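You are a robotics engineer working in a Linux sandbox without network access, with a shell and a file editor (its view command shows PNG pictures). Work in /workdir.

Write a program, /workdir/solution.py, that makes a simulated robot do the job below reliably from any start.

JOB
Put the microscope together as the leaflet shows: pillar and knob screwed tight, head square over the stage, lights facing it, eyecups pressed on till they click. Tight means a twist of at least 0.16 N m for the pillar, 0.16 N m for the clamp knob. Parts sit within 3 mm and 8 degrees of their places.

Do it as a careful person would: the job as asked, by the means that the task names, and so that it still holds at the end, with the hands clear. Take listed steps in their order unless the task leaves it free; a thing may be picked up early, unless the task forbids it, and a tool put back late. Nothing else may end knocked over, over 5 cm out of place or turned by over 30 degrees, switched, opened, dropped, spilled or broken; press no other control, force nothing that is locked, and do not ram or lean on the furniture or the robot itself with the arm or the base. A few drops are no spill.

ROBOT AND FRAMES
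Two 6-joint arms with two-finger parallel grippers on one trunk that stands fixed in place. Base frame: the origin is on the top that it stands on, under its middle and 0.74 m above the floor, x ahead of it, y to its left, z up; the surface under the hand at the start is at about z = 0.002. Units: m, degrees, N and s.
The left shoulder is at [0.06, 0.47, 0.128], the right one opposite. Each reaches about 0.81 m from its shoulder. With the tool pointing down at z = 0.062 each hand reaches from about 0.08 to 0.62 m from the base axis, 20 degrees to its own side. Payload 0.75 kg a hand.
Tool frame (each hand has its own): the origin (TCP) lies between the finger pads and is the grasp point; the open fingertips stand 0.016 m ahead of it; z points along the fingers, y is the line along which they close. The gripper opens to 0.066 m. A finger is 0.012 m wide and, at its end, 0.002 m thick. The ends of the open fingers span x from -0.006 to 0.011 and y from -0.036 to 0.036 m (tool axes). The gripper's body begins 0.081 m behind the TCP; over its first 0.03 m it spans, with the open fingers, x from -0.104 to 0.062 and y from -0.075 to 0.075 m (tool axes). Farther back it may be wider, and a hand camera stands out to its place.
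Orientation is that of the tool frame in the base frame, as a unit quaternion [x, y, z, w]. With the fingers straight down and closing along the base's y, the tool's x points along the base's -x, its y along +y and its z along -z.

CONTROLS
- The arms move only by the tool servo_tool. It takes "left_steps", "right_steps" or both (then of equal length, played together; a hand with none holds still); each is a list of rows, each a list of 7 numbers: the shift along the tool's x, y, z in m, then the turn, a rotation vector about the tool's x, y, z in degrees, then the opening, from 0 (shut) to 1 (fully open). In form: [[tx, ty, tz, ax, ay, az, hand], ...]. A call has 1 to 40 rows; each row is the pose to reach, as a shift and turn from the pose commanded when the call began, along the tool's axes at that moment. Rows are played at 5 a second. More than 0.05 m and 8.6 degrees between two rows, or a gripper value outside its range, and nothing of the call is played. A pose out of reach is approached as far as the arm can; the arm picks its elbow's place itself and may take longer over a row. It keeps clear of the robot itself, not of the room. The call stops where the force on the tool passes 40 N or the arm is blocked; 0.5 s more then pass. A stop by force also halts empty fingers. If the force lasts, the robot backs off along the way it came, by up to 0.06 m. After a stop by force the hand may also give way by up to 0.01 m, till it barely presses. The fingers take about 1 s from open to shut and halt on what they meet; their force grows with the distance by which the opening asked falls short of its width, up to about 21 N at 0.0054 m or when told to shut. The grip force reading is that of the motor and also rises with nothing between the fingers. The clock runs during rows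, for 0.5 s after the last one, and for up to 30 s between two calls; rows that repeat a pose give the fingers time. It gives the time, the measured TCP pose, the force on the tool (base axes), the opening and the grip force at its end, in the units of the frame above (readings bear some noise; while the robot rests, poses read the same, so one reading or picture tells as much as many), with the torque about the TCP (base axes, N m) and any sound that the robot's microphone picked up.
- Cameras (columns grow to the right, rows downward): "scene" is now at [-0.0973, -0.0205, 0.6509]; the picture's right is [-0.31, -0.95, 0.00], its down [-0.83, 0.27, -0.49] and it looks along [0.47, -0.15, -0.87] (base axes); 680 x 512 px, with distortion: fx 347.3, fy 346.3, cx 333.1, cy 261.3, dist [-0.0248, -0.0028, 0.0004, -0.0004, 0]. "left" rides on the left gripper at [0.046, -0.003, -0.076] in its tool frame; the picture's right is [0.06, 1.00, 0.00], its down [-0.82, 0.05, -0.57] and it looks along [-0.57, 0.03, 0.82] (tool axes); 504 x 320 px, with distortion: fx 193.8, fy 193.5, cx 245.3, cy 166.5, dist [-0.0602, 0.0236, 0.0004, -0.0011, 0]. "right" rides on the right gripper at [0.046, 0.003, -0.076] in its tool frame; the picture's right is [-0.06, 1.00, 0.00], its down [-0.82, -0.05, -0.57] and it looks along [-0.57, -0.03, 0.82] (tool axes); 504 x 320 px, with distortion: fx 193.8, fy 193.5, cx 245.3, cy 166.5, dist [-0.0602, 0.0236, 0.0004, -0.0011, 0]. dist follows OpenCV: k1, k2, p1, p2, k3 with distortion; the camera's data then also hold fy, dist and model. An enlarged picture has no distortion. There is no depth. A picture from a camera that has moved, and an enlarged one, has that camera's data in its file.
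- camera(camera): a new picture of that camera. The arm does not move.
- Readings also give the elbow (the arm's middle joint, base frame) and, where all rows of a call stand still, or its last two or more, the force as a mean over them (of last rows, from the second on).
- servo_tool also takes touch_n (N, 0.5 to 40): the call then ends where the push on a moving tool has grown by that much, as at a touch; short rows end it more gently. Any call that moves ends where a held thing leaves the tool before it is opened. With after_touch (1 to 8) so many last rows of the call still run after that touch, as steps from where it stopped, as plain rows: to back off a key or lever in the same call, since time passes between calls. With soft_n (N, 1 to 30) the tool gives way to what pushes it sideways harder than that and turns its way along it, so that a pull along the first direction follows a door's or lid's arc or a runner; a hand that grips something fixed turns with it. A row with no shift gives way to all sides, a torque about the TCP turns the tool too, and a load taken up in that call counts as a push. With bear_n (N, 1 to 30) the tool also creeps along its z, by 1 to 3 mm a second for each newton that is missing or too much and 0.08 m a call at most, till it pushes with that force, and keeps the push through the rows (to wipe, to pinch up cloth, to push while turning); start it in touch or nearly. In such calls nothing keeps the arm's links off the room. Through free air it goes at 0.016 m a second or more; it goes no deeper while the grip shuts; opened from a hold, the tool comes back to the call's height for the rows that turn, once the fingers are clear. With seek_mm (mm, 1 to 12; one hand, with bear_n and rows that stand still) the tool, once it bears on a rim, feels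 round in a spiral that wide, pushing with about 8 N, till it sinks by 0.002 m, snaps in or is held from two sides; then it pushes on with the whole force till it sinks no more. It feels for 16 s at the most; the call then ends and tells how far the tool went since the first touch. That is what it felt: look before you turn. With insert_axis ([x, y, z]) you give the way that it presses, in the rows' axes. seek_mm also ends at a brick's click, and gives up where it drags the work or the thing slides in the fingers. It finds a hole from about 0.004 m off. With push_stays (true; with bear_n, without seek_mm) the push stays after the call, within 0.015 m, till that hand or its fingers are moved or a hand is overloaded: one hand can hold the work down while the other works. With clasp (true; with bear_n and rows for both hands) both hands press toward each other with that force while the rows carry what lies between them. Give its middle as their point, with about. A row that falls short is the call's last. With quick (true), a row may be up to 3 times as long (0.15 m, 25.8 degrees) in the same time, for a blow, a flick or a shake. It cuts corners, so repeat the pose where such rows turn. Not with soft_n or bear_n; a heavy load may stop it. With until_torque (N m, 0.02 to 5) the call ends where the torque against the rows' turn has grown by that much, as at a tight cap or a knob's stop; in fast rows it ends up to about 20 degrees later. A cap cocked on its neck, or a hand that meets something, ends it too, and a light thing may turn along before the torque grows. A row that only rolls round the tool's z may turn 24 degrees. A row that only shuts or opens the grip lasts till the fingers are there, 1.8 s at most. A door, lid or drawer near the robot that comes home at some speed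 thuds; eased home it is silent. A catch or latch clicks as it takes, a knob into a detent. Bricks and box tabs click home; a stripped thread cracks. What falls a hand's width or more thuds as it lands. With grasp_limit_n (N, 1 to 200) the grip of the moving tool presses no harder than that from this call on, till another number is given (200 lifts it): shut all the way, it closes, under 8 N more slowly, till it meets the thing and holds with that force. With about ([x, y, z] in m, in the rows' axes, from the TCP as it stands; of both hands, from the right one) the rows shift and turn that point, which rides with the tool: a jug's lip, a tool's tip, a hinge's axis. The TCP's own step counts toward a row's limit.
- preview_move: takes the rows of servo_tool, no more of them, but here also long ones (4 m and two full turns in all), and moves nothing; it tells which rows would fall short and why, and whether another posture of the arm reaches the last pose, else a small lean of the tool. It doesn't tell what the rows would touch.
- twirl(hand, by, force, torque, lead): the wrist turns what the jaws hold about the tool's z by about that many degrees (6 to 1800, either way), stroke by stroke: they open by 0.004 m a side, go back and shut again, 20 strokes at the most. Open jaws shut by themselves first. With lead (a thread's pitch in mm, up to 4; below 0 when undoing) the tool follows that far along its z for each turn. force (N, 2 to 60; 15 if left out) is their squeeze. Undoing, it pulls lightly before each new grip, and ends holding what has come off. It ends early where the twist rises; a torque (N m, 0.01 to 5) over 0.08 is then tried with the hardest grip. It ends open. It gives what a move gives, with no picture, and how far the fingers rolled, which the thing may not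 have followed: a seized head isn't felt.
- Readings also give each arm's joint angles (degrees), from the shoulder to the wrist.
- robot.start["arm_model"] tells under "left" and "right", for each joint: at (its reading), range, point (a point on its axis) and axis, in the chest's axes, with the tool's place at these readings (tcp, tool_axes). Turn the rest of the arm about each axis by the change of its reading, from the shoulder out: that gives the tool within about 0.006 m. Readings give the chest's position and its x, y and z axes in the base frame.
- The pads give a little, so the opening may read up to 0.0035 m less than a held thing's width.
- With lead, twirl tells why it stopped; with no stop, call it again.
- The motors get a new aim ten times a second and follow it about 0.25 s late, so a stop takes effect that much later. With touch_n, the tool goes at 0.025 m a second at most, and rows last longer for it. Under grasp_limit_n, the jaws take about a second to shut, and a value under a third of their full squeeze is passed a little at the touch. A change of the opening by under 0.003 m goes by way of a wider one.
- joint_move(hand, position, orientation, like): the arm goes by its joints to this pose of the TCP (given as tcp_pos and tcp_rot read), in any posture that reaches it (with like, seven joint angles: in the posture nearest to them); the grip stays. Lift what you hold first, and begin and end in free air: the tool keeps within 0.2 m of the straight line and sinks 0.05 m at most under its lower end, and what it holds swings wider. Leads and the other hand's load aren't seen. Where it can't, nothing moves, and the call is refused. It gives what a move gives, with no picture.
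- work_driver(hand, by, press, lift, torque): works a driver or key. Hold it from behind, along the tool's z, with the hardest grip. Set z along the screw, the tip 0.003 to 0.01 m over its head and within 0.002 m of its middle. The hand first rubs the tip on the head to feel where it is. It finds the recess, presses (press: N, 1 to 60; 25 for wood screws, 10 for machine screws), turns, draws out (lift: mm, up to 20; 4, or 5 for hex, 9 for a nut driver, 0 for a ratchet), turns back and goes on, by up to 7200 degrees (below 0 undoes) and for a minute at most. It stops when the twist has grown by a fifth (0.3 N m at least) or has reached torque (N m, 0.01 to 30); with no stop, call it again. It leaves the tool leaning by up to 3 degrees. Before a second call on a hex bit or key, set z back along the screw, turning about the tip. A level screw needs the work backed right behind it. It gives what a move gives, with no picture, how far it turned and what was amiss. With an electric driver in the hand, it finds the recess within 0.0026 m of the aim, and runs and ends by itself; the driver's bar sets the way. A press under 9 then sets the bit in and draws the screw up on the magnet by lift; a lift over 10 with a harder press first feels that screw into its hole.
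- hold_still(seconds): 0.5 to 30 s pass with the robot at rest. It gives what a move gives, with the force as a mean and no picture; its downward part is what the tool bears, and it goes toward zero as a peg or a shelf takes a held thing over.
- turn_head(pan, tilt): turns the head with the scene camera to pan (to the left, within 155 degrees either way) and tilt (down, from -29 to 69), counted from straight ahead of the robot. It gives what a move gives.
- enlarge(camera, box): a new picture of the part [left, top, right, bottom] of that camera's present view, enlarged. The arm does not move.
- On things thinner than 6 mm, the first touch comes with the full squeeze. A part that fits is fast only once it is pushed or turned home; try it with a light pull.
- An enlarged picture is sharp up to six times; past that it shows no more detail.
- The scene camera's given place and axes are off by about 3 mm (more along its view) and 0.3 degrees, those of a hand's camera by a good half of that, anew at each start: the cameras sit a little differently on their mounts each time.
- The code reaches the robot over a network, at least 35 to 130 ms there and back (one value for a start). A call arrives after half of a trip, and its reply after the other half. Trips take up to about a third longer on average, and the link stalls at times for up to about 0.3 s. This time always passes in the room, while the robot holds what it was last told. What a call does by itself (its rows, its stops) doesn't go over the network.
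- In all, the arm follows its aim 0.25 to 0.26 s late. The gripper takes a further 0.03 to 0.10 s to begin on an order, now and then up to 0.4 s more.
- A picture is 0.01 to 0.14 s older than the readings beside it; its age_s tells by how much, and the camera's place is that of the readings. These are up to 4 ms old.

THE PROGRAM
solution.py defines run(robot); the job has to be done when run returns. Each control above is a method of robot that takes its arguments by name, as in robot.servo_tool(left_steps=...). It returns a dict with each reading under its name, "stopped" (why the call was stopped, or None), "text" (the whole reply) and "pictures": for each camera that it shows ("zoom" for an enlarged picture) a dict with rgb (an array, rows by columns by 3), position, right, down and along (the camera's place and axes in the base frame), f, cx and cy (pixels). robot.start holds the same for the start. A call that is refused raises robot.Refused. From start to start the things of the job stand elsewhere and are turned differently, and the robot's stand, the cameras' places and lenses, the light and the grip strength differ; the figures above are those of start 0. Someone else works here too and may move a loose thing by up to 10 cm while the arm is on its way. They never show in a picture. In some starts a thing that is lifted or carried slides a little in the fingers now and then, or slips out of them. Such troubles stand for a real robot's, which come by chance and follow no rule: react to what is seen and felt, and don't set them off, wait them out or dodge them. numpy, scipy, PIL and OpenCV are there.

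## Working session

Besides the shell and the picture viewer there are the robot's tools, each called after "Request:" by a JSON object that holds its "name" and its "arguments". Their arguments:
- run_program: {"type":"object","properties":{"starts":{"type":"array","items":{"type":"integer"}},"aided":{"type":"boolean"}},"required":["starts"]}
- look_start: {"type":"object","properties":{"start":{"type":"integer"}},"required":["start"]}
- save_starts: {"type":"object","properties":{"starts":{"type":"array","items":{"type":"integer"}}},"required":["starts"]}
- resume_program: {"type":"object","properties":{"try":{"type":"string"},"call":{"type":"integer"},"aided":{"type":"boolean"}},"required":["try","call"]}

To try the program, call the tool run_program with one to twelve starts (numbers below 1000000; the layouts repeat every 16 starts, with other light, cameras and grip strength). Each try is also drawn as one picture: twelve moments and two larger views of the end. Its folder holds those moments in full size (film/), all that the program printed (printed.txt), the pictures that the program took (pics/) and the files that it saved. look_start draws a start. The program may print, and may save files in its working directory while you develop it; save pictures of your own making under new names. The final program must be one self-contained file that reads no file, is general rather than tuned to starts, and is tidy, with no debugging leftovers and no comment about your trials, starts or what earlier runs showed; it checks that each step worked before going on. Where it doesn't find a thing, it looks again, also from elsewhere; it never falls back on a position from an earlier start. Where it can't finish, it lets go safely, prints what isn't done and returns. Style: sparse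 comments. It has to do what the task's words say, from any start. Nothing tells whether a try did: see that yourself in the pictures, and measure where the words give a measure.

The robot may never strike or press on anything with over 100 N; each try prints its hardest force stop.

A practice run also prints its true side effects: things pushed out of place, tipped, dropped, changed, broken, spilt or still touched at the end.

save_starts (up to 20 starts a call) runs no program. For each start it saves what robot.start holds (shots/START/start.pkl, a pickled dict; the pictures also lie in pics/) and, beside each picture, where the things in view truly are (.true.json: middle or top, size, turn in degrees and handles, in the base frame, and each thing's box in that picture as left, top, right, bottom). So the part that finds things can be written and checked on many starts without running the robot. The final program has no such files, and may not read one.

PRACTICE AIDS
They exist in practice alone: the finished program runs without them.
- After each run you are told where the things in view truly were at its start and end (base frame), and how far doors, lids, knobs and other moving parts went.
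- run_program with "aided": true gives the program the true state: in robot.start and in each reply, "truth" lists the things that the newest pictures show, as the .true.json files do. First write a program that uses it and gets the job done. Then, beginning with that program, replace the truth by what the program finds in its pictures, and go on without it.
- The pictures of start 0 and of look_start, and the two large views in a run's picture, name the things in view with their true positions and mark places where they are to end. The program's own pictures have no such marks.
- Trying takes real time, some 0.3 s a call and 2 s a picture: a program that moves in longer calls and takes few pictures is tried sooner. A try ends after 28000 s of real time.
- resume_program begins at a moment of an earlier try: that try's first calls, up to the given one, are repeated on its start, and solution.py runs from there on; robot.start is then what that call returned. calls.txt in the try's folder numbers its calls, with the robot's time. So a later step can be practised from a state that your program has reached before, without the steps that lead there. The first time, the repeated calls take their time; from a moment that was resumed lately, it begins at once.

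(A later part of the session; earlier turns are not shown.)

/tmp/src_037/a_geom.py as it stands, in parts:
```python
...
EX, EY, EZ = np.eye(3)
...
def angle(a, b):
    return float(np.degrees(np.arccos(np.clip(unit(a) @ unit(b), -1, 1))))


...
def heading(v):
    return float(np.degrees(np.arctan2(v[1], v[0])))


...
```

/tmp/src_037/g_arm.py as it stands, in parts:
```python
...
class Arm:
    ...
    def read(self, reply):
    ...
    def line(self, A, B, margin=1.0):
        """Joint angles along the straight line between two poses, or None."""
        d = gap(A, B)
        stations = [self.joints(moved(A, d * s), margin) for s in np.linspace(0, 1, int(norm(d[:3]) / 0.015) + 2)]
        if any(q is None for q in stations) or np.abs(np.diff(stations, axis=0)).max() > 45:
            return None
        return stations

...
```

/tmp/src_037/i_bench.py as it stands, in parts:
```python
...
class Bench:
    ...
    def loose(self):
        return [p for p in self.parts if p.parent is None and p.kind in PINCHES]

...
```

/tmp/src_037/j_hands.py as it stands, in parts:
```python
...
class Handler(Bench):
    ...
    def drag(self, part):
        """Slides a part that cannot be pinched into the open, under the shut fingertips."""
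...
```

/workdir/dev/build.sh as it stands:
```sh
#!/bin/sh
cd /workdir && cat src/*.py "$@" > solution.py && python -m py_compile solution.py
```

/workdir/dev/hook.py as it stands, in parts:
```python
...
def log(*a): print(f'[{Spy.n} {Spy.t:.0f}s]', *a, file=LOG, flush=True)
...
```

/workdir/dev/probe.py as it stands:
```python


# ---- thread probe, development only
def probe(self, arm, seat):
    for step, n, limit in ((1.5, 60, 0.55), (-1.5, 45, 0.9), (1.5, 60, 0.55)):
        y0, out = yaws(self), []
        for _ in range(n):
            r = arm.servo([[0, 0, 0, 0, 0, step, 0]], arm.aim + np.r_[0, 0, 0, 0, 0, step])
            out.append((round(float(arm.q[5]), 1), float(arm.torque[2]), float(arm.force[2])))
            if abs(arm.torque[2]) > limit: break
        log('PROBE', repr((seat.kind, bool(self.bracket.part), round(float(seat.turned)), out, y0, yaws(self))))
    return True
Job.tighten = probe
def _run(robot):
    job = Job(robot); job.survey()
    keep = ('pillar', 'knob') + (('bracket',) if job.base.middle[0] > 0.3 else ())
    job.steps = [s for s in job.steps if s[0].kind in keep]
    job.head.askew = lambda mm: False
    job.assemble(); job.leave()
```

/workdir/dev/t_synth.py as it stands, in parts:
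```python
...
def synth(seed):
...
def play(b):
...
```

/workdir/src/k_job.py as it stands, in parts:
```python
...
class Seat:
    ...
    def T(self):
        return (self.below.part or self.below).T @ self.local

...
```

Request:
{"name": "run_program", "arguments": {"starts": [131,138,132,133], "aided": true}}

```text
start 131: the program crashed; ended at 28 s after 16 calls; force stops 0; side effects: none; picture: runs/039_start131/film.png
truly, at the start (base frame, m): microscope base middle [0.345, -0.174, 0.019], turned -92.0 degrees; gooseneck light middle [0.219, -0.364, 0.008], turned 165.0 degrees; gooseneck light middle [0.429, -0.028, 0.009], turned 99.0 degrees; stage plate middle [0.181, 0.063, 0.005], turned -176.0 degrees; focus bracket middle [0.429, -0.438, 0.025], turned -22.0 degrees; microscope head middle [0.314, -0.31, 0.054], turned -1.0 degrees; eyepiece middle [0.469, -0.317, 0.022], turned 40.0 degrees; eyepiece middle [0.404, -0.308, 0.022], turned -171.0 degrees; pillar middle [0.191, -0.194, 0.074], turned 172.0 degrees; clamp knob middle [0.501, -0.057, 0.014], turned 179.0 degrees; eyecup middle [0.491, -0.199, 0.012], turned -54.0 degrees; eyecup middle [0.433, 0.04, 0.012], turned 5.0 degrees; peg rack middle [0.335, -0.045, 0.013], turned -90.0 degrees; earphone jack middle [0.308, 0.175, 0.016], turned -90.0 degrees; phone camera middle [0.354, 0.175, 0.016], turned -90.0 degrees; sim card middle [0.26, 0.187, 0.013], turned -90.0 degrees
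truly, at the end (base frame, m): microscope base middle [0.345, -0.174, 0.019], turned -92.0 degrees; gooseneck light middle [0.219, -0.364, 0.008], turned 165.0 degrees; gooseneck light middle [0.429, -0.028, 0.009], turned 99.0 degrees; stage plate middle [0.181, 0.063, 0.005], turned -176.0 degrees; focus bracket middle [0.429, -0.438, 0.025], turned -22.0 degrees; microscope head middle [0.314, -0.31, 0.054], turned -1.0 degrees; eyepiece middle [0.469, -0.317, 0.022], turned 40.0 degrees; eyepiece middle [0.404, -0.308, 0.022], turned -171.0 degrees; pillar middle [0.191, -0.194, 0.074], turned 172.0 degrees; clamp knob middle [0.501, -0.057, 0.014], turned 179.0 degrees; eyecup middle [0.491, -0.199, 0.012], turned -54.0 degrees; eyecup middle [0.433, 0.04, 0.012], turned 5.0 degrees; keypad middle [0.308, 0.54, 0.015], turned -87.0 degrees; black patch lead middle [0.336, -0.635, 0.003]; torch module middle [0.26, 0.313, 0.016], turned -90.0 degrees; microphone middle [0.308, 0.315, 0.014], turned -90.0 degrees
Traceback (most recent call last):
  File "solution.py", line 2469, in run
    else: _run(robot)
          ~~~~^^^^^^^
  File "solution.py", line 2491, in _run
    job.assemble(); job.leave()
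    ~~~~~~~~~~~~^^
  File "solution.py", line 2293, in assemble
    move[0](move[1])
    ~~~~~~~^^^^^^^^^
  File "solution.py", line 2373, in g
    if before: before(self, *a, **k)
               ~~~~~~^^^^^^^^^^^^^^^
  File "solution.py", line 2420, in <lambda>
    wrap_log(Job, 'fill', before=lambda s, seats: (log('==== STEP', seats[0].kind), save(s, 'step_' + seats[0].kind)))
                                                                                    ~~~~^^^^^^^^^^^^^^^^^^^^^^^^^^^^
  File "solution.py", line 2453, in save
    with open(f'{name}_{Spy.n}.pkl', 'wb') as f: P(f).dump(bench)
                                                 ~~~~~~~~~^^^^^^^
AttributeError: Can't get local object '_run.<locals>.<lambda>'

start 138: the program crashed; ended at 30 s after 16 calls; force stops 0; side effects: none; picture: runs/039_start138/film.png
truly, at the start (base frame, m): microscope base middle [0.345, -0.195, 0.019], turned -90.0 degrees; gooseneck light middle [0.259, -0.106, 0.017], turned -106.0 degrees; gooseneck light middle [0.482, 0.005, 0.009], turned -120.0 degrees; stage plate middle [0.132, 0.021, 0.004], turned 66.0 degrees; focus bracket middle [0.341, -0.486, 0.025], turned 88.0 degrees; microscope head middle [0.315, -0.37, 0.054], turned 178.0 degrees; eyepiece middle [0.432, -0.314, 0.022], turned -7.0 degrees; eyepiece middle [0.443, -0.415, 0.022], turned 133.0 degrees; pillar middle [0.184, -0.143, 0.074], turned -46.0 degrees; clamp knob middle [0.197, 0.107, 0.012], turned 163.0 degrees; eyecup middle [0.425, 0.051, 0.012], turned -129.0 degrees; eyecup middle [0.256, 0.024, 0.012], turned -74.0 degrees; peg rack middle [0.35, -0.056, 0.013], turned -96.0 degrees; earphone jack middle [0.308, 0.175, 0.016], turned -90.0 degrees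; sim card middle [0.26, 0.187, 0.013], turned -90.0 degrees; vibration motor middle [0.308, 0.219, 0.015], turned -90.0 degrees
truly, at the end (base frame, m): microscope base middle [0.345, -0.195, 0.019], turned -90.0 degrees; gooseneck light middle [0.259, -0.106, 0.017], turned -106.0 degrees; gooseneck light middle [0.482, 0.005, 0.009], turned -120.0 degrees; stage plate middle [0.132, 0.021, 0.004], turned 66.0 degrees; focus bracket middle [0.341, -0.486, 0.025], turned 88.0 degrees; microscope head middle [0.315, -0.37, 0.054], turned 178.0 degrees; eyepiece middle [0.432, -0.314, 0.022], turned -7.0 degrees; eyepiece middle [0.443, -0.415, 0.022], turned 133.0 degrees; pillar middle [0.184, -0.143, 0.074], turned -46.0 degrees; clamp knob middle [0.197, 0.107, 0.012], turned 163.0 degrees; eyecup middle [0.425, 0.051, 0.012], turned -129.0 degrees; eyecup middle [0.256, 0.024, 0.012], turned -74.0 degrees; keypad middle [0.308, 0.54, 0.015], turned -87.0 degrees; black patch lead middle [0.336, -0.635, 0.003]; torch module middle [0.26, 0.313, 0.016], turned -90.0 degrees; microphone middle [0.308, 0.315, 0.014], turned -90.0 degrees
Traceback (most recent call last):
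  File "solution.py", line 2469, in run
    else: _run(robot)
          ~~~~^^^^^^^
  File "solution.py", line 2491, in _run
    job.assemble(); job.leave()
    ~~~~~~~~~~~~^^
  File "solution.py", line 2293, in assemble
    move[0](move[1])
    ~~~~~~~^^^^^^^^^
  File "solution.py", line 2373, in g
    if before: before(self, *a, **k)
               ~~~~~~^^^^^^^^^^^^^^^
  File "solution.py", line 2420, in <lambda>
    wrap_log(Job, 'fill', before=lambda s, seats: (log('==== STEP', seats[0].kind), save(s, 'step_' + seats[0].kind)))
                                                                                    ~~~~^^^^^^^^^^^^^^^^^^^^^^^^^^^^
  File "solution.py", line 2453, in save
    with open(f'{name}_{Spy.n}.pkl', 'wb') as f: P(f).dump(bench)
                                                 ~~~~~~~~~^^^^^^^
AttributeError: Can't get local object '_run.<locals>.<lambda>'

start 132: the program crashed; ended at 26 s after 15 calls; force stops 0; side effects: none; picture: runs/039_start132/film.png
truly, at the start (base frame, m): microscope base middle [0.216, -0.178, 0.018], turned -100.0 degrees; gooseneck light middle [0.415, -0.124, 0.01], turned -17.0 degrees; gooseneck light middle [0.198, -0.039, 0.008], turned -135.0 degrees; stage plate middle [0.378, -0.188, 0.006], turned 159.0 degrees; focus bracket middle [0.256, -0.45, 0.025], turned 131.0 degrees; microscope head middle [0.462, -0.332, 0.054], turned -131.0 degrees; eyepiece middle [0.183, -0.298, 0.02], turned 175.0 degrees; eyepiece middle [0.487, -0.458, 0.022], turned 96.0 degrees; pillar middle [0.493, -0.139, 0.076], turned -168.0 degrees; clamp knob middle [0.327, 0.038, 0.014], turned -30.0 degrees; eyecup middle [0.432, 0.112, 0.012], turned -119.0 degrees; eyecup middle [0.374,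 -0.11, 0.012], turned 0.0 degrees; keypad middle [0.308, 0.54, 0.015], turned -87.0 degrees; back cover middle [0.452, 0.34, 0.008], turned -2.0 degrees; earpiece middle [0.354, 0.311, 0.015], turned -90.0 degrees; leaflet middle [0.631, 0.42, 0.135], turned -90.0 degrees
truly, at the end (base frame, m): microscope base middle [0.216, -0.178, 0.018], turned -100.0 degrees; gooseneck light middle [0.415, -0.124, 0.01], turned -17.0 degrees; gooseneck light middle [0.198, -0.039, 0.008], turned -135.0 degrees; stage plate middle [0.378, -0.188, 0.006], turned 159.0 degrees; focus bracket middle [0.256, -0.45, 0.025], turned 131.0 degrees; microscope head middle [0.462, -0.332, 0.054], turned -131.0 degrees; eyepiece middle [0.183, -0.298, 0.02], turned 175.0 degrees; eyepiece middle [0.487, -0.458, 0.022], turned 96.0 degrees; pillar middle [0.493, -0.139, 0.076], turned -168.0 degrees; clamp knob middle [0.327, 0.038, 0.014], turned -30.0 degrees; eyecup middle [0.432, 0.112, 0.012], turned -119.0 degrees; eyecup middle [0.374, -0.11, 0.012], turned 0.0 degrees; keypad middle [0.308, 0.54, 0.015], turned -87.0 degrees; black patch lead middle [0.336, -0.635, 0.003]; torch module middle [0.26, 0.313, 0.016], turned -90.0 degrees; earpiece middle [0.354, 0.311, 0.015], turned -90.0 degrees
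Traceback (most recent call last):
  File "solution.py", line 2469, in run
    else: _run(robot)
          ~~~~^^^^^^^
  File "solution.py", line 2491, in _run
    job.assemble(); job.leave()
    ~~~~~~~~~~~~^^
  File "solution.py", line 2293, in assemble
    move[0](move[1])
    ~~~~~~~^^^^^^^^^
  File "solution.py", line 2373, in g
    if before: before(self, *a, **k)
               ~~~~~~^^^^^^^^^^^^^^^
  File "solution.py", line 2420, in <lambda>
    wrap_log(Job, 'fill', before=lambda s, seats: (log('==== STEP', seats[0].kind), save(s, 'step_' + seats[0].kind)))
                                                                                    ~~~~^^^^^^^^^^^^^^^^^^^^^^^^^^^^
  File "solution.py", line 2453, in save
    with open(f'{name}_{Spy.n}.pkl', 'wb') as f: P(f).dump(bench)
                                                 ~~~~~~~~~^^^^^^^
AttributeError: Can't get local object '_run.<locals>.<lambda>'

start 133: the program crashed; ended at 30 s after 16 calls; force stops 0; side effects: none; picture: runs/039_start133/film.png
truly, at the start (base frame, m): microscope base middle [0.176, -0.2, 0.018], turned 79.0 degrees; gooseneck light middle [0.329, -0.092, 0.014], turned 122.0 degrees; gooseneck light middle [0.232, -0.07, 0.02], turned 76.0 degrees; stage plate middle [0.395, 0.047, 0.006], turned 66.0 degrees; focus bracket middle [0.397, -0.434, 0.025], turned 91.0 degrees; microscope head middle [0.37, -0.55, 0.052], turned -1.0 degrees; eyepiece middle [0.253, -0.34, 0.022], turned -149.0 degrees; eyepiece middle [0.352, -0.207, 0.022], turned -37.0 degrees; pillar middle [0.307, -0.365, 0.076], turned -13.0 degrees; clamp knob middle [0.298, 0.1, 0.014], turned 68.0 degrees; eyecup middle [0.216, 0.095, 0.011], turned -43.0 degrees; eyecup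 middle [0.461, -0.338, 0.012], turned -107.0 degrees; peg rack middle [0.284, -0.055, 0.013], turned -88.0 degrees; earphone jack middle [0.308, 0.175, 0.016], turned -90.0 degrees; phone camera middle [0.354, 0.175, 0.016], turned -90.0 degrees; sim card middle [0.26, 0.187, 0.013], turned -90.0 degrees
truly, at the end (base frame, m): microscope base middle [0.176, -0.2, 0.018], turned 79.0 degrees; gooseneck light middle [0.329, -0.092, 0.014], turned 122.0 degrees; gooseneck light middle [0.232, -0.07, 0.02], turned 76.0 degrees; stage plate middle [0.395, 0.047, 0.006], turned 66.0 degrees; focus bracket middle [0.397, -0.434, 0.025], turned 91.0 degrees; microscope head middle [0.37, -0.55, 0.052], turned -1.0 degrees; eyepiece middle [0.253, -0.34, 0.022], turned -149.0 degrees; eyepiece middle [0.352, -0.207, 0.022], turned -37.0 degrees; pillar middle [0.307, -0.365, 0.076], turned -13.0 degrees; clamp knob middle [0.298, 0.1, 0.014], turned 68.0 degrees; eyecup middle [0.216, 0.095, 0.011], turned -43.0 degrees; eyecup middle [0.461, -0.338, 0.012], turned -107.0 degrees; black patch lead middle [0.336, -0.635, 0.003]; torch module middle [0.26, 0.313, 0.016], turned -90.0 degrees; microphone middle [0.308, 0.315, 0.014], turned -90.0 degrees; earpiece middle [0.354, 0.311, 0.015], turned -90.0 degrees
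Traceback (most recent call last):
  File "solution.py", line 2469, in run
    else: _run(robot)
          ~~~~^^^^^^^
  File "solution.py", line 2491, in _run
    job.assemble(); job.leave()
    ~~~~~~~~~~~~^^
  File "solution.py", line 2293, in assemble
    move[0](move[1])
    ~~~~~~~^^^^^^^^^
  File "solution.py", line 2373, in g
    if before: before(self, *a, **k)
               ~~~~~~^^^^^^^^^^^^^^^
  File "solution.py", line 2420, in <lambda>
    wrap_log(Job, 'fill', before=lambda s, seats: (log('==== STEP', seats[0].kind), save(s, 'step_' + seats[0].kind)))
                                                                                    ~~~~^^^^^^^^^^^^^^^^^^^^^^^^^^^^
  File "solution.py", line 2453, in save
    with open(f'{name}_{Spy.n}.pkl', 'wb') as f: P(f).dump(bench)
                                                 ~~~~~~~~~^^^^^^^
AttributeError: Can't get local object '_run.<locals>.<lambda>'
```

```bash
cd /workdir && sed -i 's/    job.head.askew = lambda mm: False/    Seat.askew = lambda s, mm: False/' dev/probe.py && dev/build.sh dev/hook.py dev/probe.py
```

```text
(no output)
```

Request:
{"name": "run_program", "arguments": {"starts": [131,138,132,133], "aided": true}}

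```text
start 131: the program ran to its end; ended at 543 s after 537 calls; force stops 0; side effects: none; picture: runs/040_start131/film.png
truly, at the start (base frame, m): microscope base middle [0.345, -0.174, 0.019], turned -92.0 degrees; gooseneck light middle [0.219, -0.364, 0.008], turned 165.0 degrees; gooseneck light middle [0.429, -0.028, 0.009], turned 99.0 degrees; stage plate middle [0.181, 0.063, 0.005], turned -176.0 degrees; focus bracket middle [0.429, -0.438, 0.025], turned -22.0 degrees; microscope head middle [0.314, -0.31, 0.054], turned -1.0 degrees; eyepiece middle [0.469, -0.317, 0.022], turned 40.0 degrees; eyepiece middle [0.404, -0.308, 0.022], turned -171.0 degrees; pillar middle [0.191, -0.194, 0.074], turned 172.0 degrees; clamp knob middle [0.501, -0.057, 0.014], turned 179.0 degrees; eyecup middle [0.491, -0.199, 0.012], turned -54.0 degrees; eyecup middle [0.433, 0.04, 0.012], turned 5.0 degrees; peg rack middle [0.335, -0.045, 0.013], turned -90.0 degrees; earphone jack middle [0.308, 0.175, 0.016], turned -90.0 degrees; phone camera middle [0.354, 0.175, 0.016], turned -90.0 degrees; sim card middle [0.26, 0.187, 0.013], turned -90.0 degrees
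truly, at the end (base frame, m): microscope base middle [0.345, -0.176, 0.019], turned -93.0 degrees; gooseneck light middle [0.219, -0.364, 0.008], turned 165.0 degrees; gooseneck light middle [0.429, -0.028, 0.009], turned 99.0 degrees; stage plate middle [0.181, 0.063, 0.005], turned -176.0 degrees; focus bracket middle [0.352, -0.175, 0.141], turned -95.0 degrees; microscope head middle [0.314, -0.31, 0.054], turned -1.0 degrees; eyepiece middle [0.469, -0.317, 0.022], turned 40.0 degrees; eyepiece middle [0.404, -0.308, 0.022], turned -171.0 degrees; pillar middle [0.407, -0.18, 0.098], turned -83.0 degrees; clamp knob middle [0.407, -0.18, 0.176], turned 34.0 degrees; eyecup middle [0.491, -0.199, 0.012], turned -54.0 degrees; eyecup middle [0.433, 0.04, 0.012], turned 5.0 degrees; keypad middle [0.308, 0.54, 0.015], turned -87.0 degrees; black patch lead middle [0.336, -0.635, 0.003]; torch module middle [0.26, 0.313, 0.016], turned -90.0 degrees; microphone middle [0.308, 0.315, 0.014], turned -90.0 degrees

start 138: the program ran to its end; ended at 579 s after 524 calls; force stops 0; side effects: none; picture: runs/040_start138/film.png
truly, at the start (base frame, m): microscope base middle [0.345, -0.195, 0.019], turned -90.0 degrees; gooseneck light middle [0.259, -0.106, 0.017], turned -106.0 degrees; gooseneck light middle [0.482, 0.005, 0.009], turned -120.0 degrees; stage plate middle [0.132, 0.021, 0.004], turned 66.0 degrees; focus bracket middle [0.341, -0.486, 0.025], turned 88.0 degrees; microscope head middle [0.315, -0.37, 0.054], turned 178.0 degrees; eyepiece middle [0.432, -0.314, 0.022], turned -7.0 degrees; eyepiece middle [0.443, -0.415, 0.022], turned 133.0 degrees; pillar middle [0.184, -0.143, 0.074], turned -46.0 degrees;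 clamp knob middle [0.197, 0.107, 0.012], turned 163.0 degrees; eyecup middle [0.425, 0.051, 0.012], turned -129.0 degrees; eyecup middle [0.256, 0.024, 0.012], turned -74.0 degrees; peg rack middle [0.35, -0.056, 0.013], turned -96.0 degrees; earphone jack middle [0.308, 0.175, 0.016], turned -90.0 degrees; sim card middle [0.26, 0.187, 0.013], turned -90.0 degrees; vibration motor middle [0.308, 0.219, 0.015], turned -90.0 degrees
truly, at the end (base frame, m): microscope base middle [0.345, -0.196, 0.019], turned -91.0 degrees; gooseneck light middle [0.259, -0.106, 0.017], turned -106.0 degrees; gooseneck light middle [0.482, 0.005, 0.009], turned -120.0 degrees; stage plate middle [0.132, 0.021, 0.004], turned 66.0 degrees; focus bracket middle [0.352, -0.195, 0.141], turned -92.0 degrees; microscope head middle [0.315, -0.37, 0.054], turned 178.0 degrees; eyepiece middle [0.432, -0.314, 0.022], turned -7.0 degrees; eyepiece middle [0.443, -0.415, 0.022], turned 133.0 degrees; pillar middle [0.407, -0.197, 0.098], turned 108.0 degrees; clamp knob middle [0.407, -0.197, 0.176], turned -119.0 degrees; eyecup middle [0.425, 0.051, 0.012], turned -129.0 degrees; eyecup middle [0.256, 0.024, 0.012], turned -74.0 degrees; keypad middle [0.308, 0.54, 0.015], turned -87.0 degrees; black patch lead middle [0.336, -0.635, 0.003]; torch module middle [0.26, 0.313, 0.016], turned -90.0 degrees; microphone middle [0.308, 0.315, 0.014], turned -90.0 degrees

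start 132: the program ran to its end; ended at 500 s after 505 calls; force stops 0; side effects: none; picture: runs/040_start132/film.png
truly, at the start (base frame, m): microscope base middle [0.216, -0.178, 0.018], turned -100.0 degrees; gooseneck light middle [0.415, -0.124, 0.01], turned -17.0 degrees; gooseneck light middle [0.198, -0.039, 0.008], turned -135.0 degrees; stage plate middle [0.378, -0.188, 0.006], turned 159.0 degrees; focus bracket middle [0.256, -0.45, 0.025], turned 131.0 degrees; microscope head middle [0.462, -0.332, 0.054], turned -131.0 degrees; eyepiece middle [0.183, -0.298, 0.02], turned 175.0 degrees; eyepiece middle [0.487, -0.458, 0.022], turned 96.0 degrees; pillar middle [0.493, -0.139, 0.076], turned -168.0 degrees; clamp knob middle [0.327, 0.038, 0.014], turned -30.0 degrees; eyecup middle [0.432, 0.112, 0.012], turned -119.0 degrees; eyecup middle [0.374, -0.11, 0.012], turned 0.0 degrees; keypad middle [0.308, 0.54, 0.015], turned -87.0 degrees; back cover middle [0.452, 0.34, 0.008], turned -2.0 degrees; earpiece middle [0.354, 0.311, 0.015], turned -90.0 degrees; leaflet middle [0.631, 0.42, 0.135], turned -90.0 degrees
truly, at the end (base frame, m): microscope base middle [0.217, -0.179, 0.018], turned -100.0 degrees; gooseneck light middle [0.415, -0.124, 0.01], turned -17.0 degrees; gooseneck light middle [0.198, -0.039, 0.008], turned -135.0 degrees; stage plate middle [0.378, -0.188, 0.006], turned 159.0 degrees; focus bracket middle [0.256, -0.45, 0.025], turned 131.0 degrees; microscope head middle [0.462, -0.332, 0.054], turned -131.0 degrees; eyepiece middle [0.183, -0.298, 0.02], turned 175.0 degrees; eyepiece middle [0.487, -0.458, 0.022], turned 96.0 degrees; pillar middle [0.277, -0.19, 0.098], turned 58.0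 degrees; clamp knob middle [0.276, -0.19, 0.176], turned -166.0 degrees; eyecup middle [0.432, 0.112, 0.012], turned -119.0 degrees; eyecup middle [0.374, -0.11, 0.012], turned 0.0 degrees; keypad middle [0.308, 0.54, 0.015], turned -87.0 degrees; torch module middle [0.26, 0.313, 0.016], turned -90.0 degrees; black patch lead middle [0.336, -0.635, 0.003]; earpiece middle [0.354, 0.311, 0.015], turned -90.0 degrees

start 133: the program ran to its end; ended at 513 s after 467 calls; force stops 0; side effects: none; picture: runs/040_start133/film.png
truly, at the start (base frame, m): microscope base middle [0.176, -0.2, 0.018], turned 79.0 degrees; gooseneck light middle [0.329, -0.092, 0.014], turned 122.0 degrees; gooseneck light middle [0.232, -0.07, 0.02], turned 76.0 degrees; stage plate middle [0.395, 0.047, 0.006], turned 66.0 degrees; focus bracket middle [0.397, -0.434, 0.025], turned 91.0 degrees; microscope head middle [0.37, -0.55, 0.052], turned -1.0 degrees; eyepiece middle [0.253, -0.34, 0.022], turned -149.0 degrees; eyepiece middle [0.352, -0.207, 0.022], turned -37.0 degrees; pillar middle [0.307, -0.365, 0.076], turned -13.0 degrees; clamp knob middle [0.298, 0.1, 0.014], turned 68.0 degrees; eyecup middle [0.216, 0.095, 0.011], turned -43.0 degrees; eyecup middle [0.461, -0.338, 0.012], turned -107.0 degrees; peg rack middle [0.284, -0.055, 0.013], turned -88.0 degrees; earphone jack middle [0.308, 0.175, 0.016], turned -90.0 degrees; phone camera middle [0.354, 0.175, 0.016], turned -90.0 degrees; sim card middle [0.26, 0.187, 0.013], turned -90.0 degrees
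truly, at the end (base frame, m): microscope base middle [0.154, -0.215, 0.018], turned 64.0 degrees; gooseneck light middle [0.329, -0.092, 0.014], turned 122.0 degrees; gooseneck light middle [0.232, -0.07, 0.02], turned 76.0 degrees; stage plate middle [0.395, 0.047, 0.006], turned 66.0 degrees; focus bracket middle [0.397, -0.434, 0.025], turned 91.0 degrees; microscope head middle [0.37, -0.55, 0.052], turned -1.0 degrees; eyepiece middle [0.253, -0.34, 0.022], turned -149.0 degrees; eyepiece middle [0.352, -0.207, 0.022], turned -37.0 degrees; pillar middle [0.097, -0.187, 0.097], turned -165.0 degrees; clamp knob middle [0.096, -0.187, 0.174], turned -128.0 degrees; eyecup middle [0.216, 0.095, 0.011], turned -43.0 degrees; eyecup middle [0.461, -0.338, 0.012], turned -107.0 degrees; peg rack middle [0.284, -0.055, 0.013], turned -88.0 degrees; torch module middle [0.26, 0.313, 0.016], turned -90.0 degrees; earpiece middle [0.354, 0.311, 0.015], turned -90.0 degrees; round loudspeaker middle [0.308, 0.269, 0.016], turned -90.0 degrees
Setback: row 1 steps farther than a row can; nothing moved.
Setback: row 1 steps farther than a row can; nothing moved.
Setback: row 1 steps farther than a row can; nothing moved.
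Setback: row 1 steps farther than a row can; nothing moved.
Setback: row 1 steps farther than a row can; nothing moved.
Setback: row 1 steps farther than a row can; nothing moved.
Setback: row 1 steps farther than a row can; nothing moved.
Setback: row 1 steps farther than a row can; nothing moved.
Setback: row 1 steps farther than a row can; nothing moved.
Setback: row 1 steps farther than a row can; nothing moved.
Setback: row 1 steps farther than a row can; nothing moved.
Setback: row 1 steps farther than a row can; nothing moved.
Setback: row 1 steps farther than a row can; nothing moved.
Setback: row 1 steps farther than a row can; nothing moved.
Setback: row 1 steps farther than a row can; nothing moved.
While leaving: row 1 steps farther than a row can; nothing moved.
```

```bash
cd /workdir && dev/build.sh; cat > dev/twist3.py <<'EOF'
import re,glob,sys,cv2,numpy as np
rows=[]
for kind in ('pillar','knob'):
  ims=[]
  for f in sorted(glob.glob(f'/workdir/runs/{sys.argv[1]}_*/log.txt')):
    seqs=[eval(l[l.index('PROBE')+6:]) for l in open(f) if 'PROBE' in l]; seqs=[s for s in seqs if s[0]==kind]
    im=np.full((300,350,3),255,np.uint8)
    for t in np.arange(-.6,.7,.1): cv2.line(im,(0,int(160-t*220)),(350,int(160-t*220)),(215,215,215) if abs(t)>.01 else (90,90,90))
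    for a in range(0,100,10): cv2.line(im,(int(a*3.5),0),(int(a*3.5),300),(225,225,225))
    for s,c in zip(seqs,[(200,0,0),(0,0,220),(0,150,0),(0,0,0)]):
        a=np.array(s[3]); p=np.c_[(a[:,0]+170)*3.5,160-a[:,1]*220].astype(np.int32); cv2.polylines(im,[p],False,c,1,cv2.LINE_AA)
        print(f.split('start')[1][:3],kind,s[1],s[2],f'wrist {a[-1,0]-a[0,0]:.0f}',{k:(s[4][k]-s[5][k]+180)%360-180 for k in s[5] if s[4].get(k,s[5][k])!=s[5][k]},end=' | ')
    print()
    cv2.putText(im,f.split('start')[1][:3]+' '+kind+(' +bracket' if seqs and seqs[0][1] else ''),(4,14),0,.5,(0,0,0)); cv2.rectangle(im,(0,0),(349,299),(0,0,0)); ims.append(im)
  rows.append(np.hstack(ims))
cv2.imwrite('/tmp/a.png',np.vstack(rows))
EOF
python dev/twist3.py 040 | cut -c1-230; grep -h "heard" runs/040_*/log.txt | cut -c1-200 | head; n=$(grep -n REFUSED runs/040_start133/log.txt | head -1 | cut -d: -f1); head -$((n+6)) runs/040_start133/log.txt | tail -12 | cut -c1-330
```

```text
131 pillar False 1044 wrist 89 {'pillar': 41.0} | 131 pillar False 1044 wrist -67 {'pillar': -50.0} | 131 pillar False 1044 wrist 77 {'pillar': 50.0} | 
132 pillar False 1022 wrist 88 {'pillar': 85.0} | 132 pillar False 1022 wrist -65 {'pillar': -66.0} | 132 pillar False 1022 wrist 75 {'pillar': 66.0} | 
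133 pillar False 1043 wrist 64 {'pillar': 51.0} | 133 pillar False 1043 wrist -65 {'pillar': -63.0} | 133 pillar False 1043 wrist 65 {'pillar': 63.0} | 
138 pillar False 1044 wrist 64 {'pillar': 49.0} | 138 pillar False 1044 wrist -66 {'pillar': -61.0} | 138 pillar False 1044 wrist 65 {'pillar': 61.0} | 
131 knob True 2124 wrist 47 {'bracket': 1.0, 'knob': 36.0} | 131 knob True 2124 wrist -62 {'bracket': -61.0, 'pillar': -61.0, 'knob': -61.0} | 131 knob True 2124 wrist 62 {'bracket': 61.0, 'pillar': 61.0, 'knob': 61.0} | 
132 knob False 2124 wrist 88 {'knob': 88.0} | 132 knob False 2124 wrist -66 {'knob': -66.0} | 132 knob False 2124 wrist 89 {'base': -1.0, 'pillar': -1.0, 'knob': 89.0} | 
133 knob False 2124 wrist 23 {'base': 1.0, 'pillar': 1.0, 'knob': 23.0} | 133 knob False 2124 wrist -41 {'pillar': -41.0, 'knob': -47.0} | 133 knob False 2124 wrist 61 {'base': 15.0, 'pillar': 56.0, 'knob': 62.0} | 
138 knob True 2125 wrist 40 {'bracket': 1.0, 'knob': 37.0} | 138 knob True 2125 wrist -55 {'bracket': -45.0, 'pillar': -43.0, 'knob': -56.0} | 138 knob True 2125 wrist 77 {'bracket': 45.0, 'pillar': 43.0, 'knob': 76.0} | 
[322 402s]       glide [-0.7  1.5  0.5] [ 0.1 -0.2 -0. ] -> [ 0.  -0.6  0.9] [ 0.3 -0.1 -0.7] F [ 0.2 -4.  -2.3]
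[342 418s] PROBE ('knob', False, 2124, [(-157.4, 0.18, -0.1), (-155.9, 0.24, 0.6), (-154.2, 0.23, 0.1), (-152.6, 0.25, 0.1), (-151.3, 0.28, -0.1), (-150.0, 0.28, -0.2), (-148.5, 0.32, -0.2), (-147.2, 0.31, -0.3), (-145.5, 0.33, -0.1), (-144.3, 0.36, -0.9), (-142.7, 0.39, -0.6), (-141.2, 0.4, -0.6), (-139.5, 0.37, -0.2), (-138.3,
[389 456s] PROBE ('knob', False, 2124, [(-134.4, 0.2, -0.7), (-134.7, -0.32, -0.1), (-136.1, -0.36, -0.4), (-137.6, -0.41, 0.6), (-139.2, -0.35, -0.1), (-140.7, -0.4, 0.0), (-142.1, -0.38, -0.2), (-143.6, -0.36, -1.0), (-144.9, -0.4, 0.5), (-146.5, -0.35, -0.5), (-148.2, -0.34, -0.1), (-149.6, -0.34, 1.1), (-151.1, -0.32, 0.2), 
[434 491s] PROBE ('knob', False, 2124, [(-174.1, 0.12, -0.1), (-172.9, 0.1, -0.7), (-171.1, 0.09, -0.1), (-169.7, 0.1, 0.2), (-168.0, 0.08, -1.2), (-166.7, 0.1, -0.6), (-164.9, 0.1, 0.1), (-164.2, 0.14, 0.9), (-162.5, 0.09, 0.7), (-161.3, 0.14, 0.8), (-159.4, 0.1, 0.4), (-158.3, 0.14, 0.7), (-156.9, 0.19, 1.4), (-155.1, 0.21, 0.
[435 493s] screw True 
[438 495s] REFUSED servo_tool row 1 steps farther than a row can; nothing moved
[438 495s] RECOVER Refused('row 1 steps farther than a row can; nothing moved') _answer:53 < call:67 < call:2342 < servo:931 < follow:996 < glide:1034 < glide:2444 < back_off:1878 < let_go:1870 < fasten:2132 < fill:2245 < assemble:2293
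[439 496s]     > hold_still {'seconds': 0.5} F [0.64, -2.92, -0.94] Tq [-0.06, 0.04, 0.09] w 0.0492 | 
[440 496s] REFUSED servo_tool row 1 steps farther than a row can; nothing moved
[440 496s] RECOVER Refused('row 1 steps farther than a row can; nothing moved') _answer:53 < call:67 < call:2342 < servo:931 < relax:971 < withdraw:2265 < recover:2275 < assemble:2288
[441 498s]     > hold_still {'seconds': 0.5} F [0.86, -2.9, -0.7] Tq [-0.03, 0.01, 0.01] w 0.0492 | 
[442 498s] REFUSED servo_tool row 1 steps farther than a row can; nothing moved
```

View /tmp/a.png

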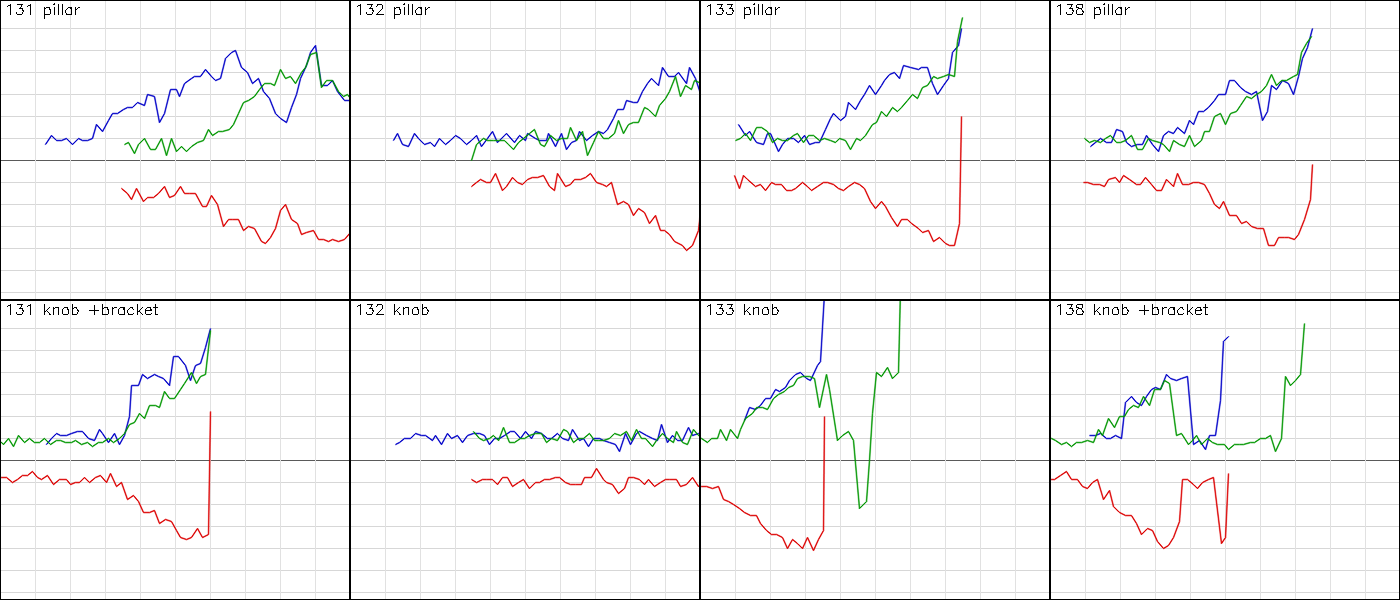

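```bash
cd /workdir
n=$(grep -n "STEP knob" runs/040_start132/log.txt | tail -1 | cut -d: -f1); tail -n +$n runs/040_start132/log.txt | grep -B2 "catches" | cut -c1-170;  tail -n +$n runs/040_start132/log.txt | grep "roll\|lower " | cut -c1-110 | awk 'NR%2==0'; echo; grep -h -B1 "catches" runs/038_*/log.txt | grep glide | sed -E 's/.*-> \[([^]]*)\].*F \[([^]]*)\]/\1 ; \2/' | awk '{printf "%s/%s ", 4-$3, $NF}'; grep -h catches runs/038_*/log.txt | awk '{print $NF}' | sort | uniq -c
```

```text
[278 280s] roll False q5 159 T [ 277.  -191.6  193.5] tq 0.08 F [0.5 0.6 1.6] w 32.6 
[279 282s]       glide [0. 0. 4.] [0. 0. 0.] -> [-0.   2.   3.6] [ 0.5 -0.3  0.6] F [ -0.6  -0.6 -16.7]
[280 282s] catches True 
[278 280s] roll False q5 159 T [ 277.  -191.6  193.5] tq 0.08 F [0.5 0.6 1.6] w 32.6 
[286 296s] roll False q5 159 T [ 277.8 -192.2  192.8] tq 0.08 F [ 1.7  2.7 -1.2] w 32.8 
[291 307s] roll False q5 159 T [ 277.6 -192.7  190. ] tq 0.1 F [ 1.7 -2.3  1. ] w 32.9 
[295 318s] roll False q5 159 T [ 277.6 -193.4  188.9] tq 0.1 F [ 1.5 -3.6 -0.4] w 33.1 
[300 331s] roll False q5 159 T [ 277.5 -192.8  190. ] tq 0.12 F [ 2.2  0.9 -0.6] w 33.1 
[305 343s] roll False q5 159 T [ 278.  -191.8  186.9] tq 0.07 F [-2.8 -7.6  0. ] w 32.9 
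[311 354s] roll False q5 68 T [ 277.3 -193.4  185.6] tq 0.07 F [ 3.1  2.7 -0.2] w 32.9 

0.1/-16.6 0.1/-7.9 0.5/-15.9 0.2/-11. 0.9/-13. 0.1/-13.7 0/-17. 0/-17. 0.3/-20.1 0.1/-17.1 0.2/-17.5 0.1/-15.5 1.1/-16.5 0.2/-11.8 0.5/-16.6 0.1/-19.7 0.6/-17.4 0.1/-14.8 0.1/-12.8 0.2/-9.7 0.5/-15.9 0.2/-13.3 0.2/-19.6 0.1/-19.3      24 True
```

```bash
cd /workdir && grep "PROBE ('knob" runs/040_start132/log.txt | cut -c1-60; grep -n "" runs/040_start132/calls.txt | sed -n '374,376p' | cut -c1-150; cat > solution.py <<'EOF'
import numpy as np
def run(robot):
    def go(z=0,a=0,g=0,**k):
        r=robot.servo_tool(right_steps=[[0,0,z,0,0,a,g]]*(5 if 'bear_n' in k else 1),**k); return r
    def show(t,r): print(t,'z',r['right_tcp_pos'][2],'F',r['right_force'],'tq',r['right_torque'][2],'q',r['right_joint angles'][6],r['stopped'], [l for l in r['text'].splitlines() if 'heard' in l])
    def turn(n):
        out=[]
        for _ in range(n):
            r=go(a=3); out.append(r['right_torque'][2])
            if out[-1]>0.4: break
        print(out); show('turned',r); return out[-1]>0.4
    if turn(4): return
    for k in range(3): show('up',go(-0.0015))
    for k in range(3): show('down',go(0.0015))
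    if turn(10): return
    show('press',go(bear_n=3))
    if turn(15): return
    go(g=0.7); go(g=0.7); go(g=0); show('regrip',go(g=0))
    turn(15)
EOF
```

```text
[377 406s] PROBE ('knob', False, 2124, [(-157.1, 0.07, -0.2)
[424 442s] PROBE ('knob', False, 2124, [(-69.4, -0.1, 0.4), 
[486 488s] PROBE ('knob', False, 2124, [(-134.8, 0.13, 0.8),
374:374 404.9 s servo_tool
375:375 405.7 s servo_tool
376:376 406.5 s servo_tool
```

Request:
{"name": "resume_program", "arguments": {"try": "040_start132", "call": 374, "aided": true}}

```text
start 132: the program ran to its end; ended at 439 s after 42 calls; force stops 0; side effects: ms knob is still touched; picture: runs/041_start132/film.png
truly, at the start (base frame, m): microscope base middle [0.216, -0.178, 0.018], turned -100.0 degrees; gooseneck light middle [0.415, -0.124, 0.01], turned -17.0 degrees; gooseneck light middle [0.198, -0.039, 0.008], turned -135.0 degrees; stage plate middle [0.378, -0.188, 0.006], turned 159.0 degrees; focus bracket middle [0.256, -0.45, 0.025], turned 131.0 degrees; microscope head middle [0.462, -0.332, 0.054], turned -131.0 degrees; eyepiece middle [0.183, -0.298, 0.02], turned 175.0 degrees; eyepiece middle [0.487, -0.458, 0.022], turned 96.0 degrees; pillar middle [0.493, -0.139, 0.076], turned -168.0 degrees; clamp knob middle [0.327, 0.038, 0.014], turned -30.0 degrees; eyecup middle [0.432, 0.112, 0.012], turned -119.0 degrees; eyecup middle [0.374, -0.11, 0.012], turned 0.0 degrees; keypad middle [0.308, 0.54, 0.015], turned -87.0 degrees; back cover middle [0.452, 0.34, 0.008], turned -2.0 degrees; earpiece middle [0.354, 0.311, 0.015], turned -90.0 degrees; leaflet middle [0.631, 0.42, 0.135], turned -90.0 degrees
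truly, at the end (base frame, m): microscope base middle [0.217, -0.179, 0.018], turned -101.0 degrees; gooseneck light middle [0.415, -0.124, 0.01], turned -17.0 degrees; gooseneck light middle [0.198, -0.039, 0.008], turned -135.0 degrees; stage plate middle [0.378, -0.188, 0.006], turned 159.0 degrees; focus bracket middle [0.256, -0.45, 0.025], turned 131.0 degrees; microscope head middle [0.462, -0.332, 0.054], turned -131.0 degrees; eyepiece middle [0.183, -0.298, 0.02], turned 175.0 degrees; eyepiece middle [0.487, -0.458, 0.022], turned 96.0 degrees; pillar middle [0.277, -0.19, 0.098], turned 57.0 degrees; clamp knob middle [0.276, -0.19, 0.176], turned 131.0 degrees; eyecup middle [0.432, 0.112, 0.012], turned -119.0 degrees; eyecup middle [0.374, -0.11, 0.012], turned 0.0 degrees; peg rack middle [0.335, -0.045, 0.013], turned -90.0 degrees; keypad middle [0.308, 0.54, 0.015], turned -87.0 degrees; torch module middle [0.26, 0.313, 0.016], turned -90.0 degrees; earpiece middle [0.354, 0.311, 0.015], turned -90.0 degrees
[0.1, 0.11, 0.11, 0.11]
turned z 0.1865 F [0.6, -2.6, 3.7] tq 0.11 q -59.9 None []
up z 0.1865 F [-0.5, -4.2, -0.7] tq 0.1 q -59.6 None []
up z 0.1865 F [-1.9, -7.8, -4.5] tq 0.12 q -59.5 None []
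up z 0.1866 F [-0.7, -5.5, -7.9] tq 0.06 q -59.5 None []
down z 0.1866 F [-0.9, -5.1, -5.6] tq 0.04 q -59.5 None []
down z 0.1866 F [-1.7, -4.4, -0.2] tq 0.03 q -59.5 None []
down z 0.1866 F [-1.7, -3.7, 0.7] tq -0.04 q -59.5 None []
[0.09, 0.11, 0.1, 0.14, 0.12, 0.12, 0.08, 0.09, 0.12, 0.09]
turned z 0.1864 F [0.5, -2.7, 3.7] tq 0.09 q -30.1 None []
press z 0.1864 F [1.5, -2.0, 4.2] tq 0.11 q -30.0 None []
[0.09, 0.13, 0.05, 0.1, 0.04, 0.1, 0.11, 0.16, 0.23, 0.25, 0.28, 0.29, 0.33, 0.39, 0.37]
turned z 0.1861 F [0.2, -3.3, 1.2] tq 0.37 q 14.4 None []
regrip z 0.186 F [2.8, 0.1, 3.8] tq 0.16 q 15.3 None []
[0.35, 0.65]
turned z 0.186 F [3.2, -1.0, 1.9] tq 0.65 q 20.1 None []
```

```bash
cd /workdir && dev/build.sh; for s in 157 159; do n=$(grep -n RECOVER runs/038_start$s/log.txt | head -1 | cut -d: -f1); head -$n runs/038_start$s/log.txt | tail -12 | cut -c1-230; echo; done; cat > /tmp/t3.py <<'EOF'
exec(open('/workdir/dev/t_synth.py').read())
class Stop(Exception): pass
for n in eval(sys.argv[1]):
    b=synth(n); k,out=play(b)
    kind=out[-1].split()[2]; p=next(p for p in b.loose() if p.kind==kind)
    def tt(arm):
        f=sys._getframe(1).f_locals; raise Stop(f"{f['clear']:.3f} {arm.side} way {heading(f['way']):.0f} tilt {angle(f['T'][:3,2],-EZ):.0f}")
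    b.take_turn=tt
    try: b.drag(p)
    except (Stop,Trouble) as e: print(n,out[-1],f'yaw {heading(p.T[:3,0]):.0f}','leaflet x',b.walls[b.walls[:,2]<0.005][:60,0].min().round(2),'->',e,flush=True)
EOF
(python /tmp/t3.py "[76,96,43,14]" & python /tmp/t3.py "[65,74,37,7]"; wait)
```

```text
[127 158s]     > servo_tool {'bear_n': 5} F [3.53, 0.78, 6.13] Tq [-0.06, 0.02, -0.03] w 0.0142 | 
[127 158s] lower -1.0 
[130 162s]       glide [29.3 -0.3 28.9] [0. 0. 0.] -> [ 1.5 -2.  -0.2] [-0.1 -0.4 -0.1] F [-6.5 -3.5  0.6]
[133 162s]   look r hand [ 0.1 -0.  -0.3] [-0.  -0.1  0. ] | light q=0.93 [-0.1  0.2  0.3] [ 0.2 -0.1  0.1]
[133 162s] ==== STEP light
[133 162s] plan light at [ 314.4 -255.5   55.4] cost 0.34 direct True right lean 7.5 depth 7.0 open 32 q [ 36.6  11.5 110.9   4.   64.6  31.8] -> [ 35.7   5.  119.3   6.6  52.4 119. ] end [ 323.  -255.5   23.9] 
[138 167s]   look r hand [-2.6 -0.1  1.2] [-0.1  0.   0.1] | light q=0.93 [-0.1 -0.  -0.1] [-0.   0.1  0.1]
[139 170s]       glide [ -2.7   0.8 -47.8] [ 0.   0.2 -0. ] -> [-0.2 -0.1 -1.6] [-0.   0.2  0.2] F [0.7 0.9 1.3]
[141 170s]   look r hand [-0.9  0.  -0.1] [-0.  -0.1  0.2] | light q=0.92 [-0.1  0.   0.1] [ 0.   0.1 -0.4]
[142 173s]       glide [ -0.9  -0.1 -13.3] [ 0.   0.4 -0.3] -> [-0.1 -0.1  1.1] [-0.3 -0.   0.1] F [1.7 1.6 1.6]
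[143 174s]       glide [-0.9 -0.1 -4.9] [-0.3 -0.   0.1] -> [-0.4  1.1 -0.2] [-0.  -0.   0.1] F [1.  0.2 2. ]
[144 175s] RECOVER Lost('the light was missed') pick:1820 < fill:2237 < assemble:2293

[178 212s]       glide [-1.8 -0.5 -8. ] [0.3 0.2 0. ] -> [ 2.4 -0.3  1.9] [ 0.2  0.1 -0. ] F [-0.4 -0.7  1.3]
[179 213s]       glide [ 2.4 -0.3  1.9] [ 0.2  0.1 -0. ] -> [-2.1  0.3 -0.5] [ 0.1  0.2 -0.3] F [-2.   3.4  1.6]
[182 213s]   look l hand [-0.2 -0.8  0.2] [ 0.1 -0.1 -0. ] | light q=0.87 [ 0.1  0.  -0.2] [-0.  -0.3 -0. ] | base q=0.76 [-0.1 -0.   0. ] [-0.  -0.  -0.1]
[182 213s]   before lower: in hand [18.1  0.  27.3] [-54.4   0.2]
[183 213s]       truth light est-true [ 0.2 -2.2 -1.2] true [0.219, -0.157, 0.075] yaw 2.0 (est 3.7) tilt 1 (est 0.4) [0.04, 0.11]
[183 213s]       truth base est-true [ 0.7 -2.9 -1.8] true [0.264, -0.188, 0.019] yaw -177.0 (est -176.7) tilt 0 (est 0.1) [0.002, 0.035]
[184 215s]       glide [-1.9  0.8 -3.6] [ 0.2  0.3 -0.4] -> [ 1.3 -0.1  1.3] [-0.1 -0.2  0.5] F [-0.2 -0.5  0.1]
[185 216s]       glide [ 1.3 -0.1  0.3] [-0.1 -0.2  0.5] -> [ 0.4 -0.4  0.9] [-0.2 -0.2  0.2] F [-0.5  0.8  1.1]
[186 217s]       glide [ 0.4 -0.4 -7.1] [-0.2 -0.2  0.2] -> [-0.9  1.1 -3.5] [ 0.3  0.1 -0.3] F [-0.7 -0.3  2.8]
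[187 219s]     > servo_tool {'bear_n': 5} F [-0.46, 4.2, 5.21] Tq [0.14, 0.07, -0.01] w 0.0145 | 
[187 219s] lower 8.4 
[187 219s] RECOVER Trouble('the left arm does not reach') near:887 < <genexpr>:954 < press:954 < insert:2114 < fill:2243 < assemble:2293

65 FAIL DRAG bracket (0.21,-0.43) yaw -179 leaflet x 0.42 -> 0.020 right way 0 tilt 0
76 FAIL DRAG bracket (0.22,-0.47) yaw 20 leaflet x 0.53 -> 0.020 right way 0 tilt 0
74 FAIL DRAG eyepiece (0.49,-0.32) yaw -131 leaflet x 0.42 -> the eyepiece cannot be taken
96 FAIL DRAG bracket (0.20,-0.44) yaw 14 leaflet x 0.54 -> 0.020 right way 0 tilt 15
43 FAIL DRAG light (0.07,-0.06) yaw -31 leaflet x 0.54 -> 0.020 right way 0 tilt 15
37 FAIL DRAG light (0.49,-0.13) yaw -141 leaflet x 0.42 -> the light cannot be taken
14 FAIL DRAG eyepiece (0.50,-0.22) yaw -4 leaflet x 0.42 -> the eyepiece cannot be taken
7 FAIL DRAG eyecup (0.48,-0.20) yaw -176 leaflet x 0.54 -> 0.012 right way -100 tilt 45
```

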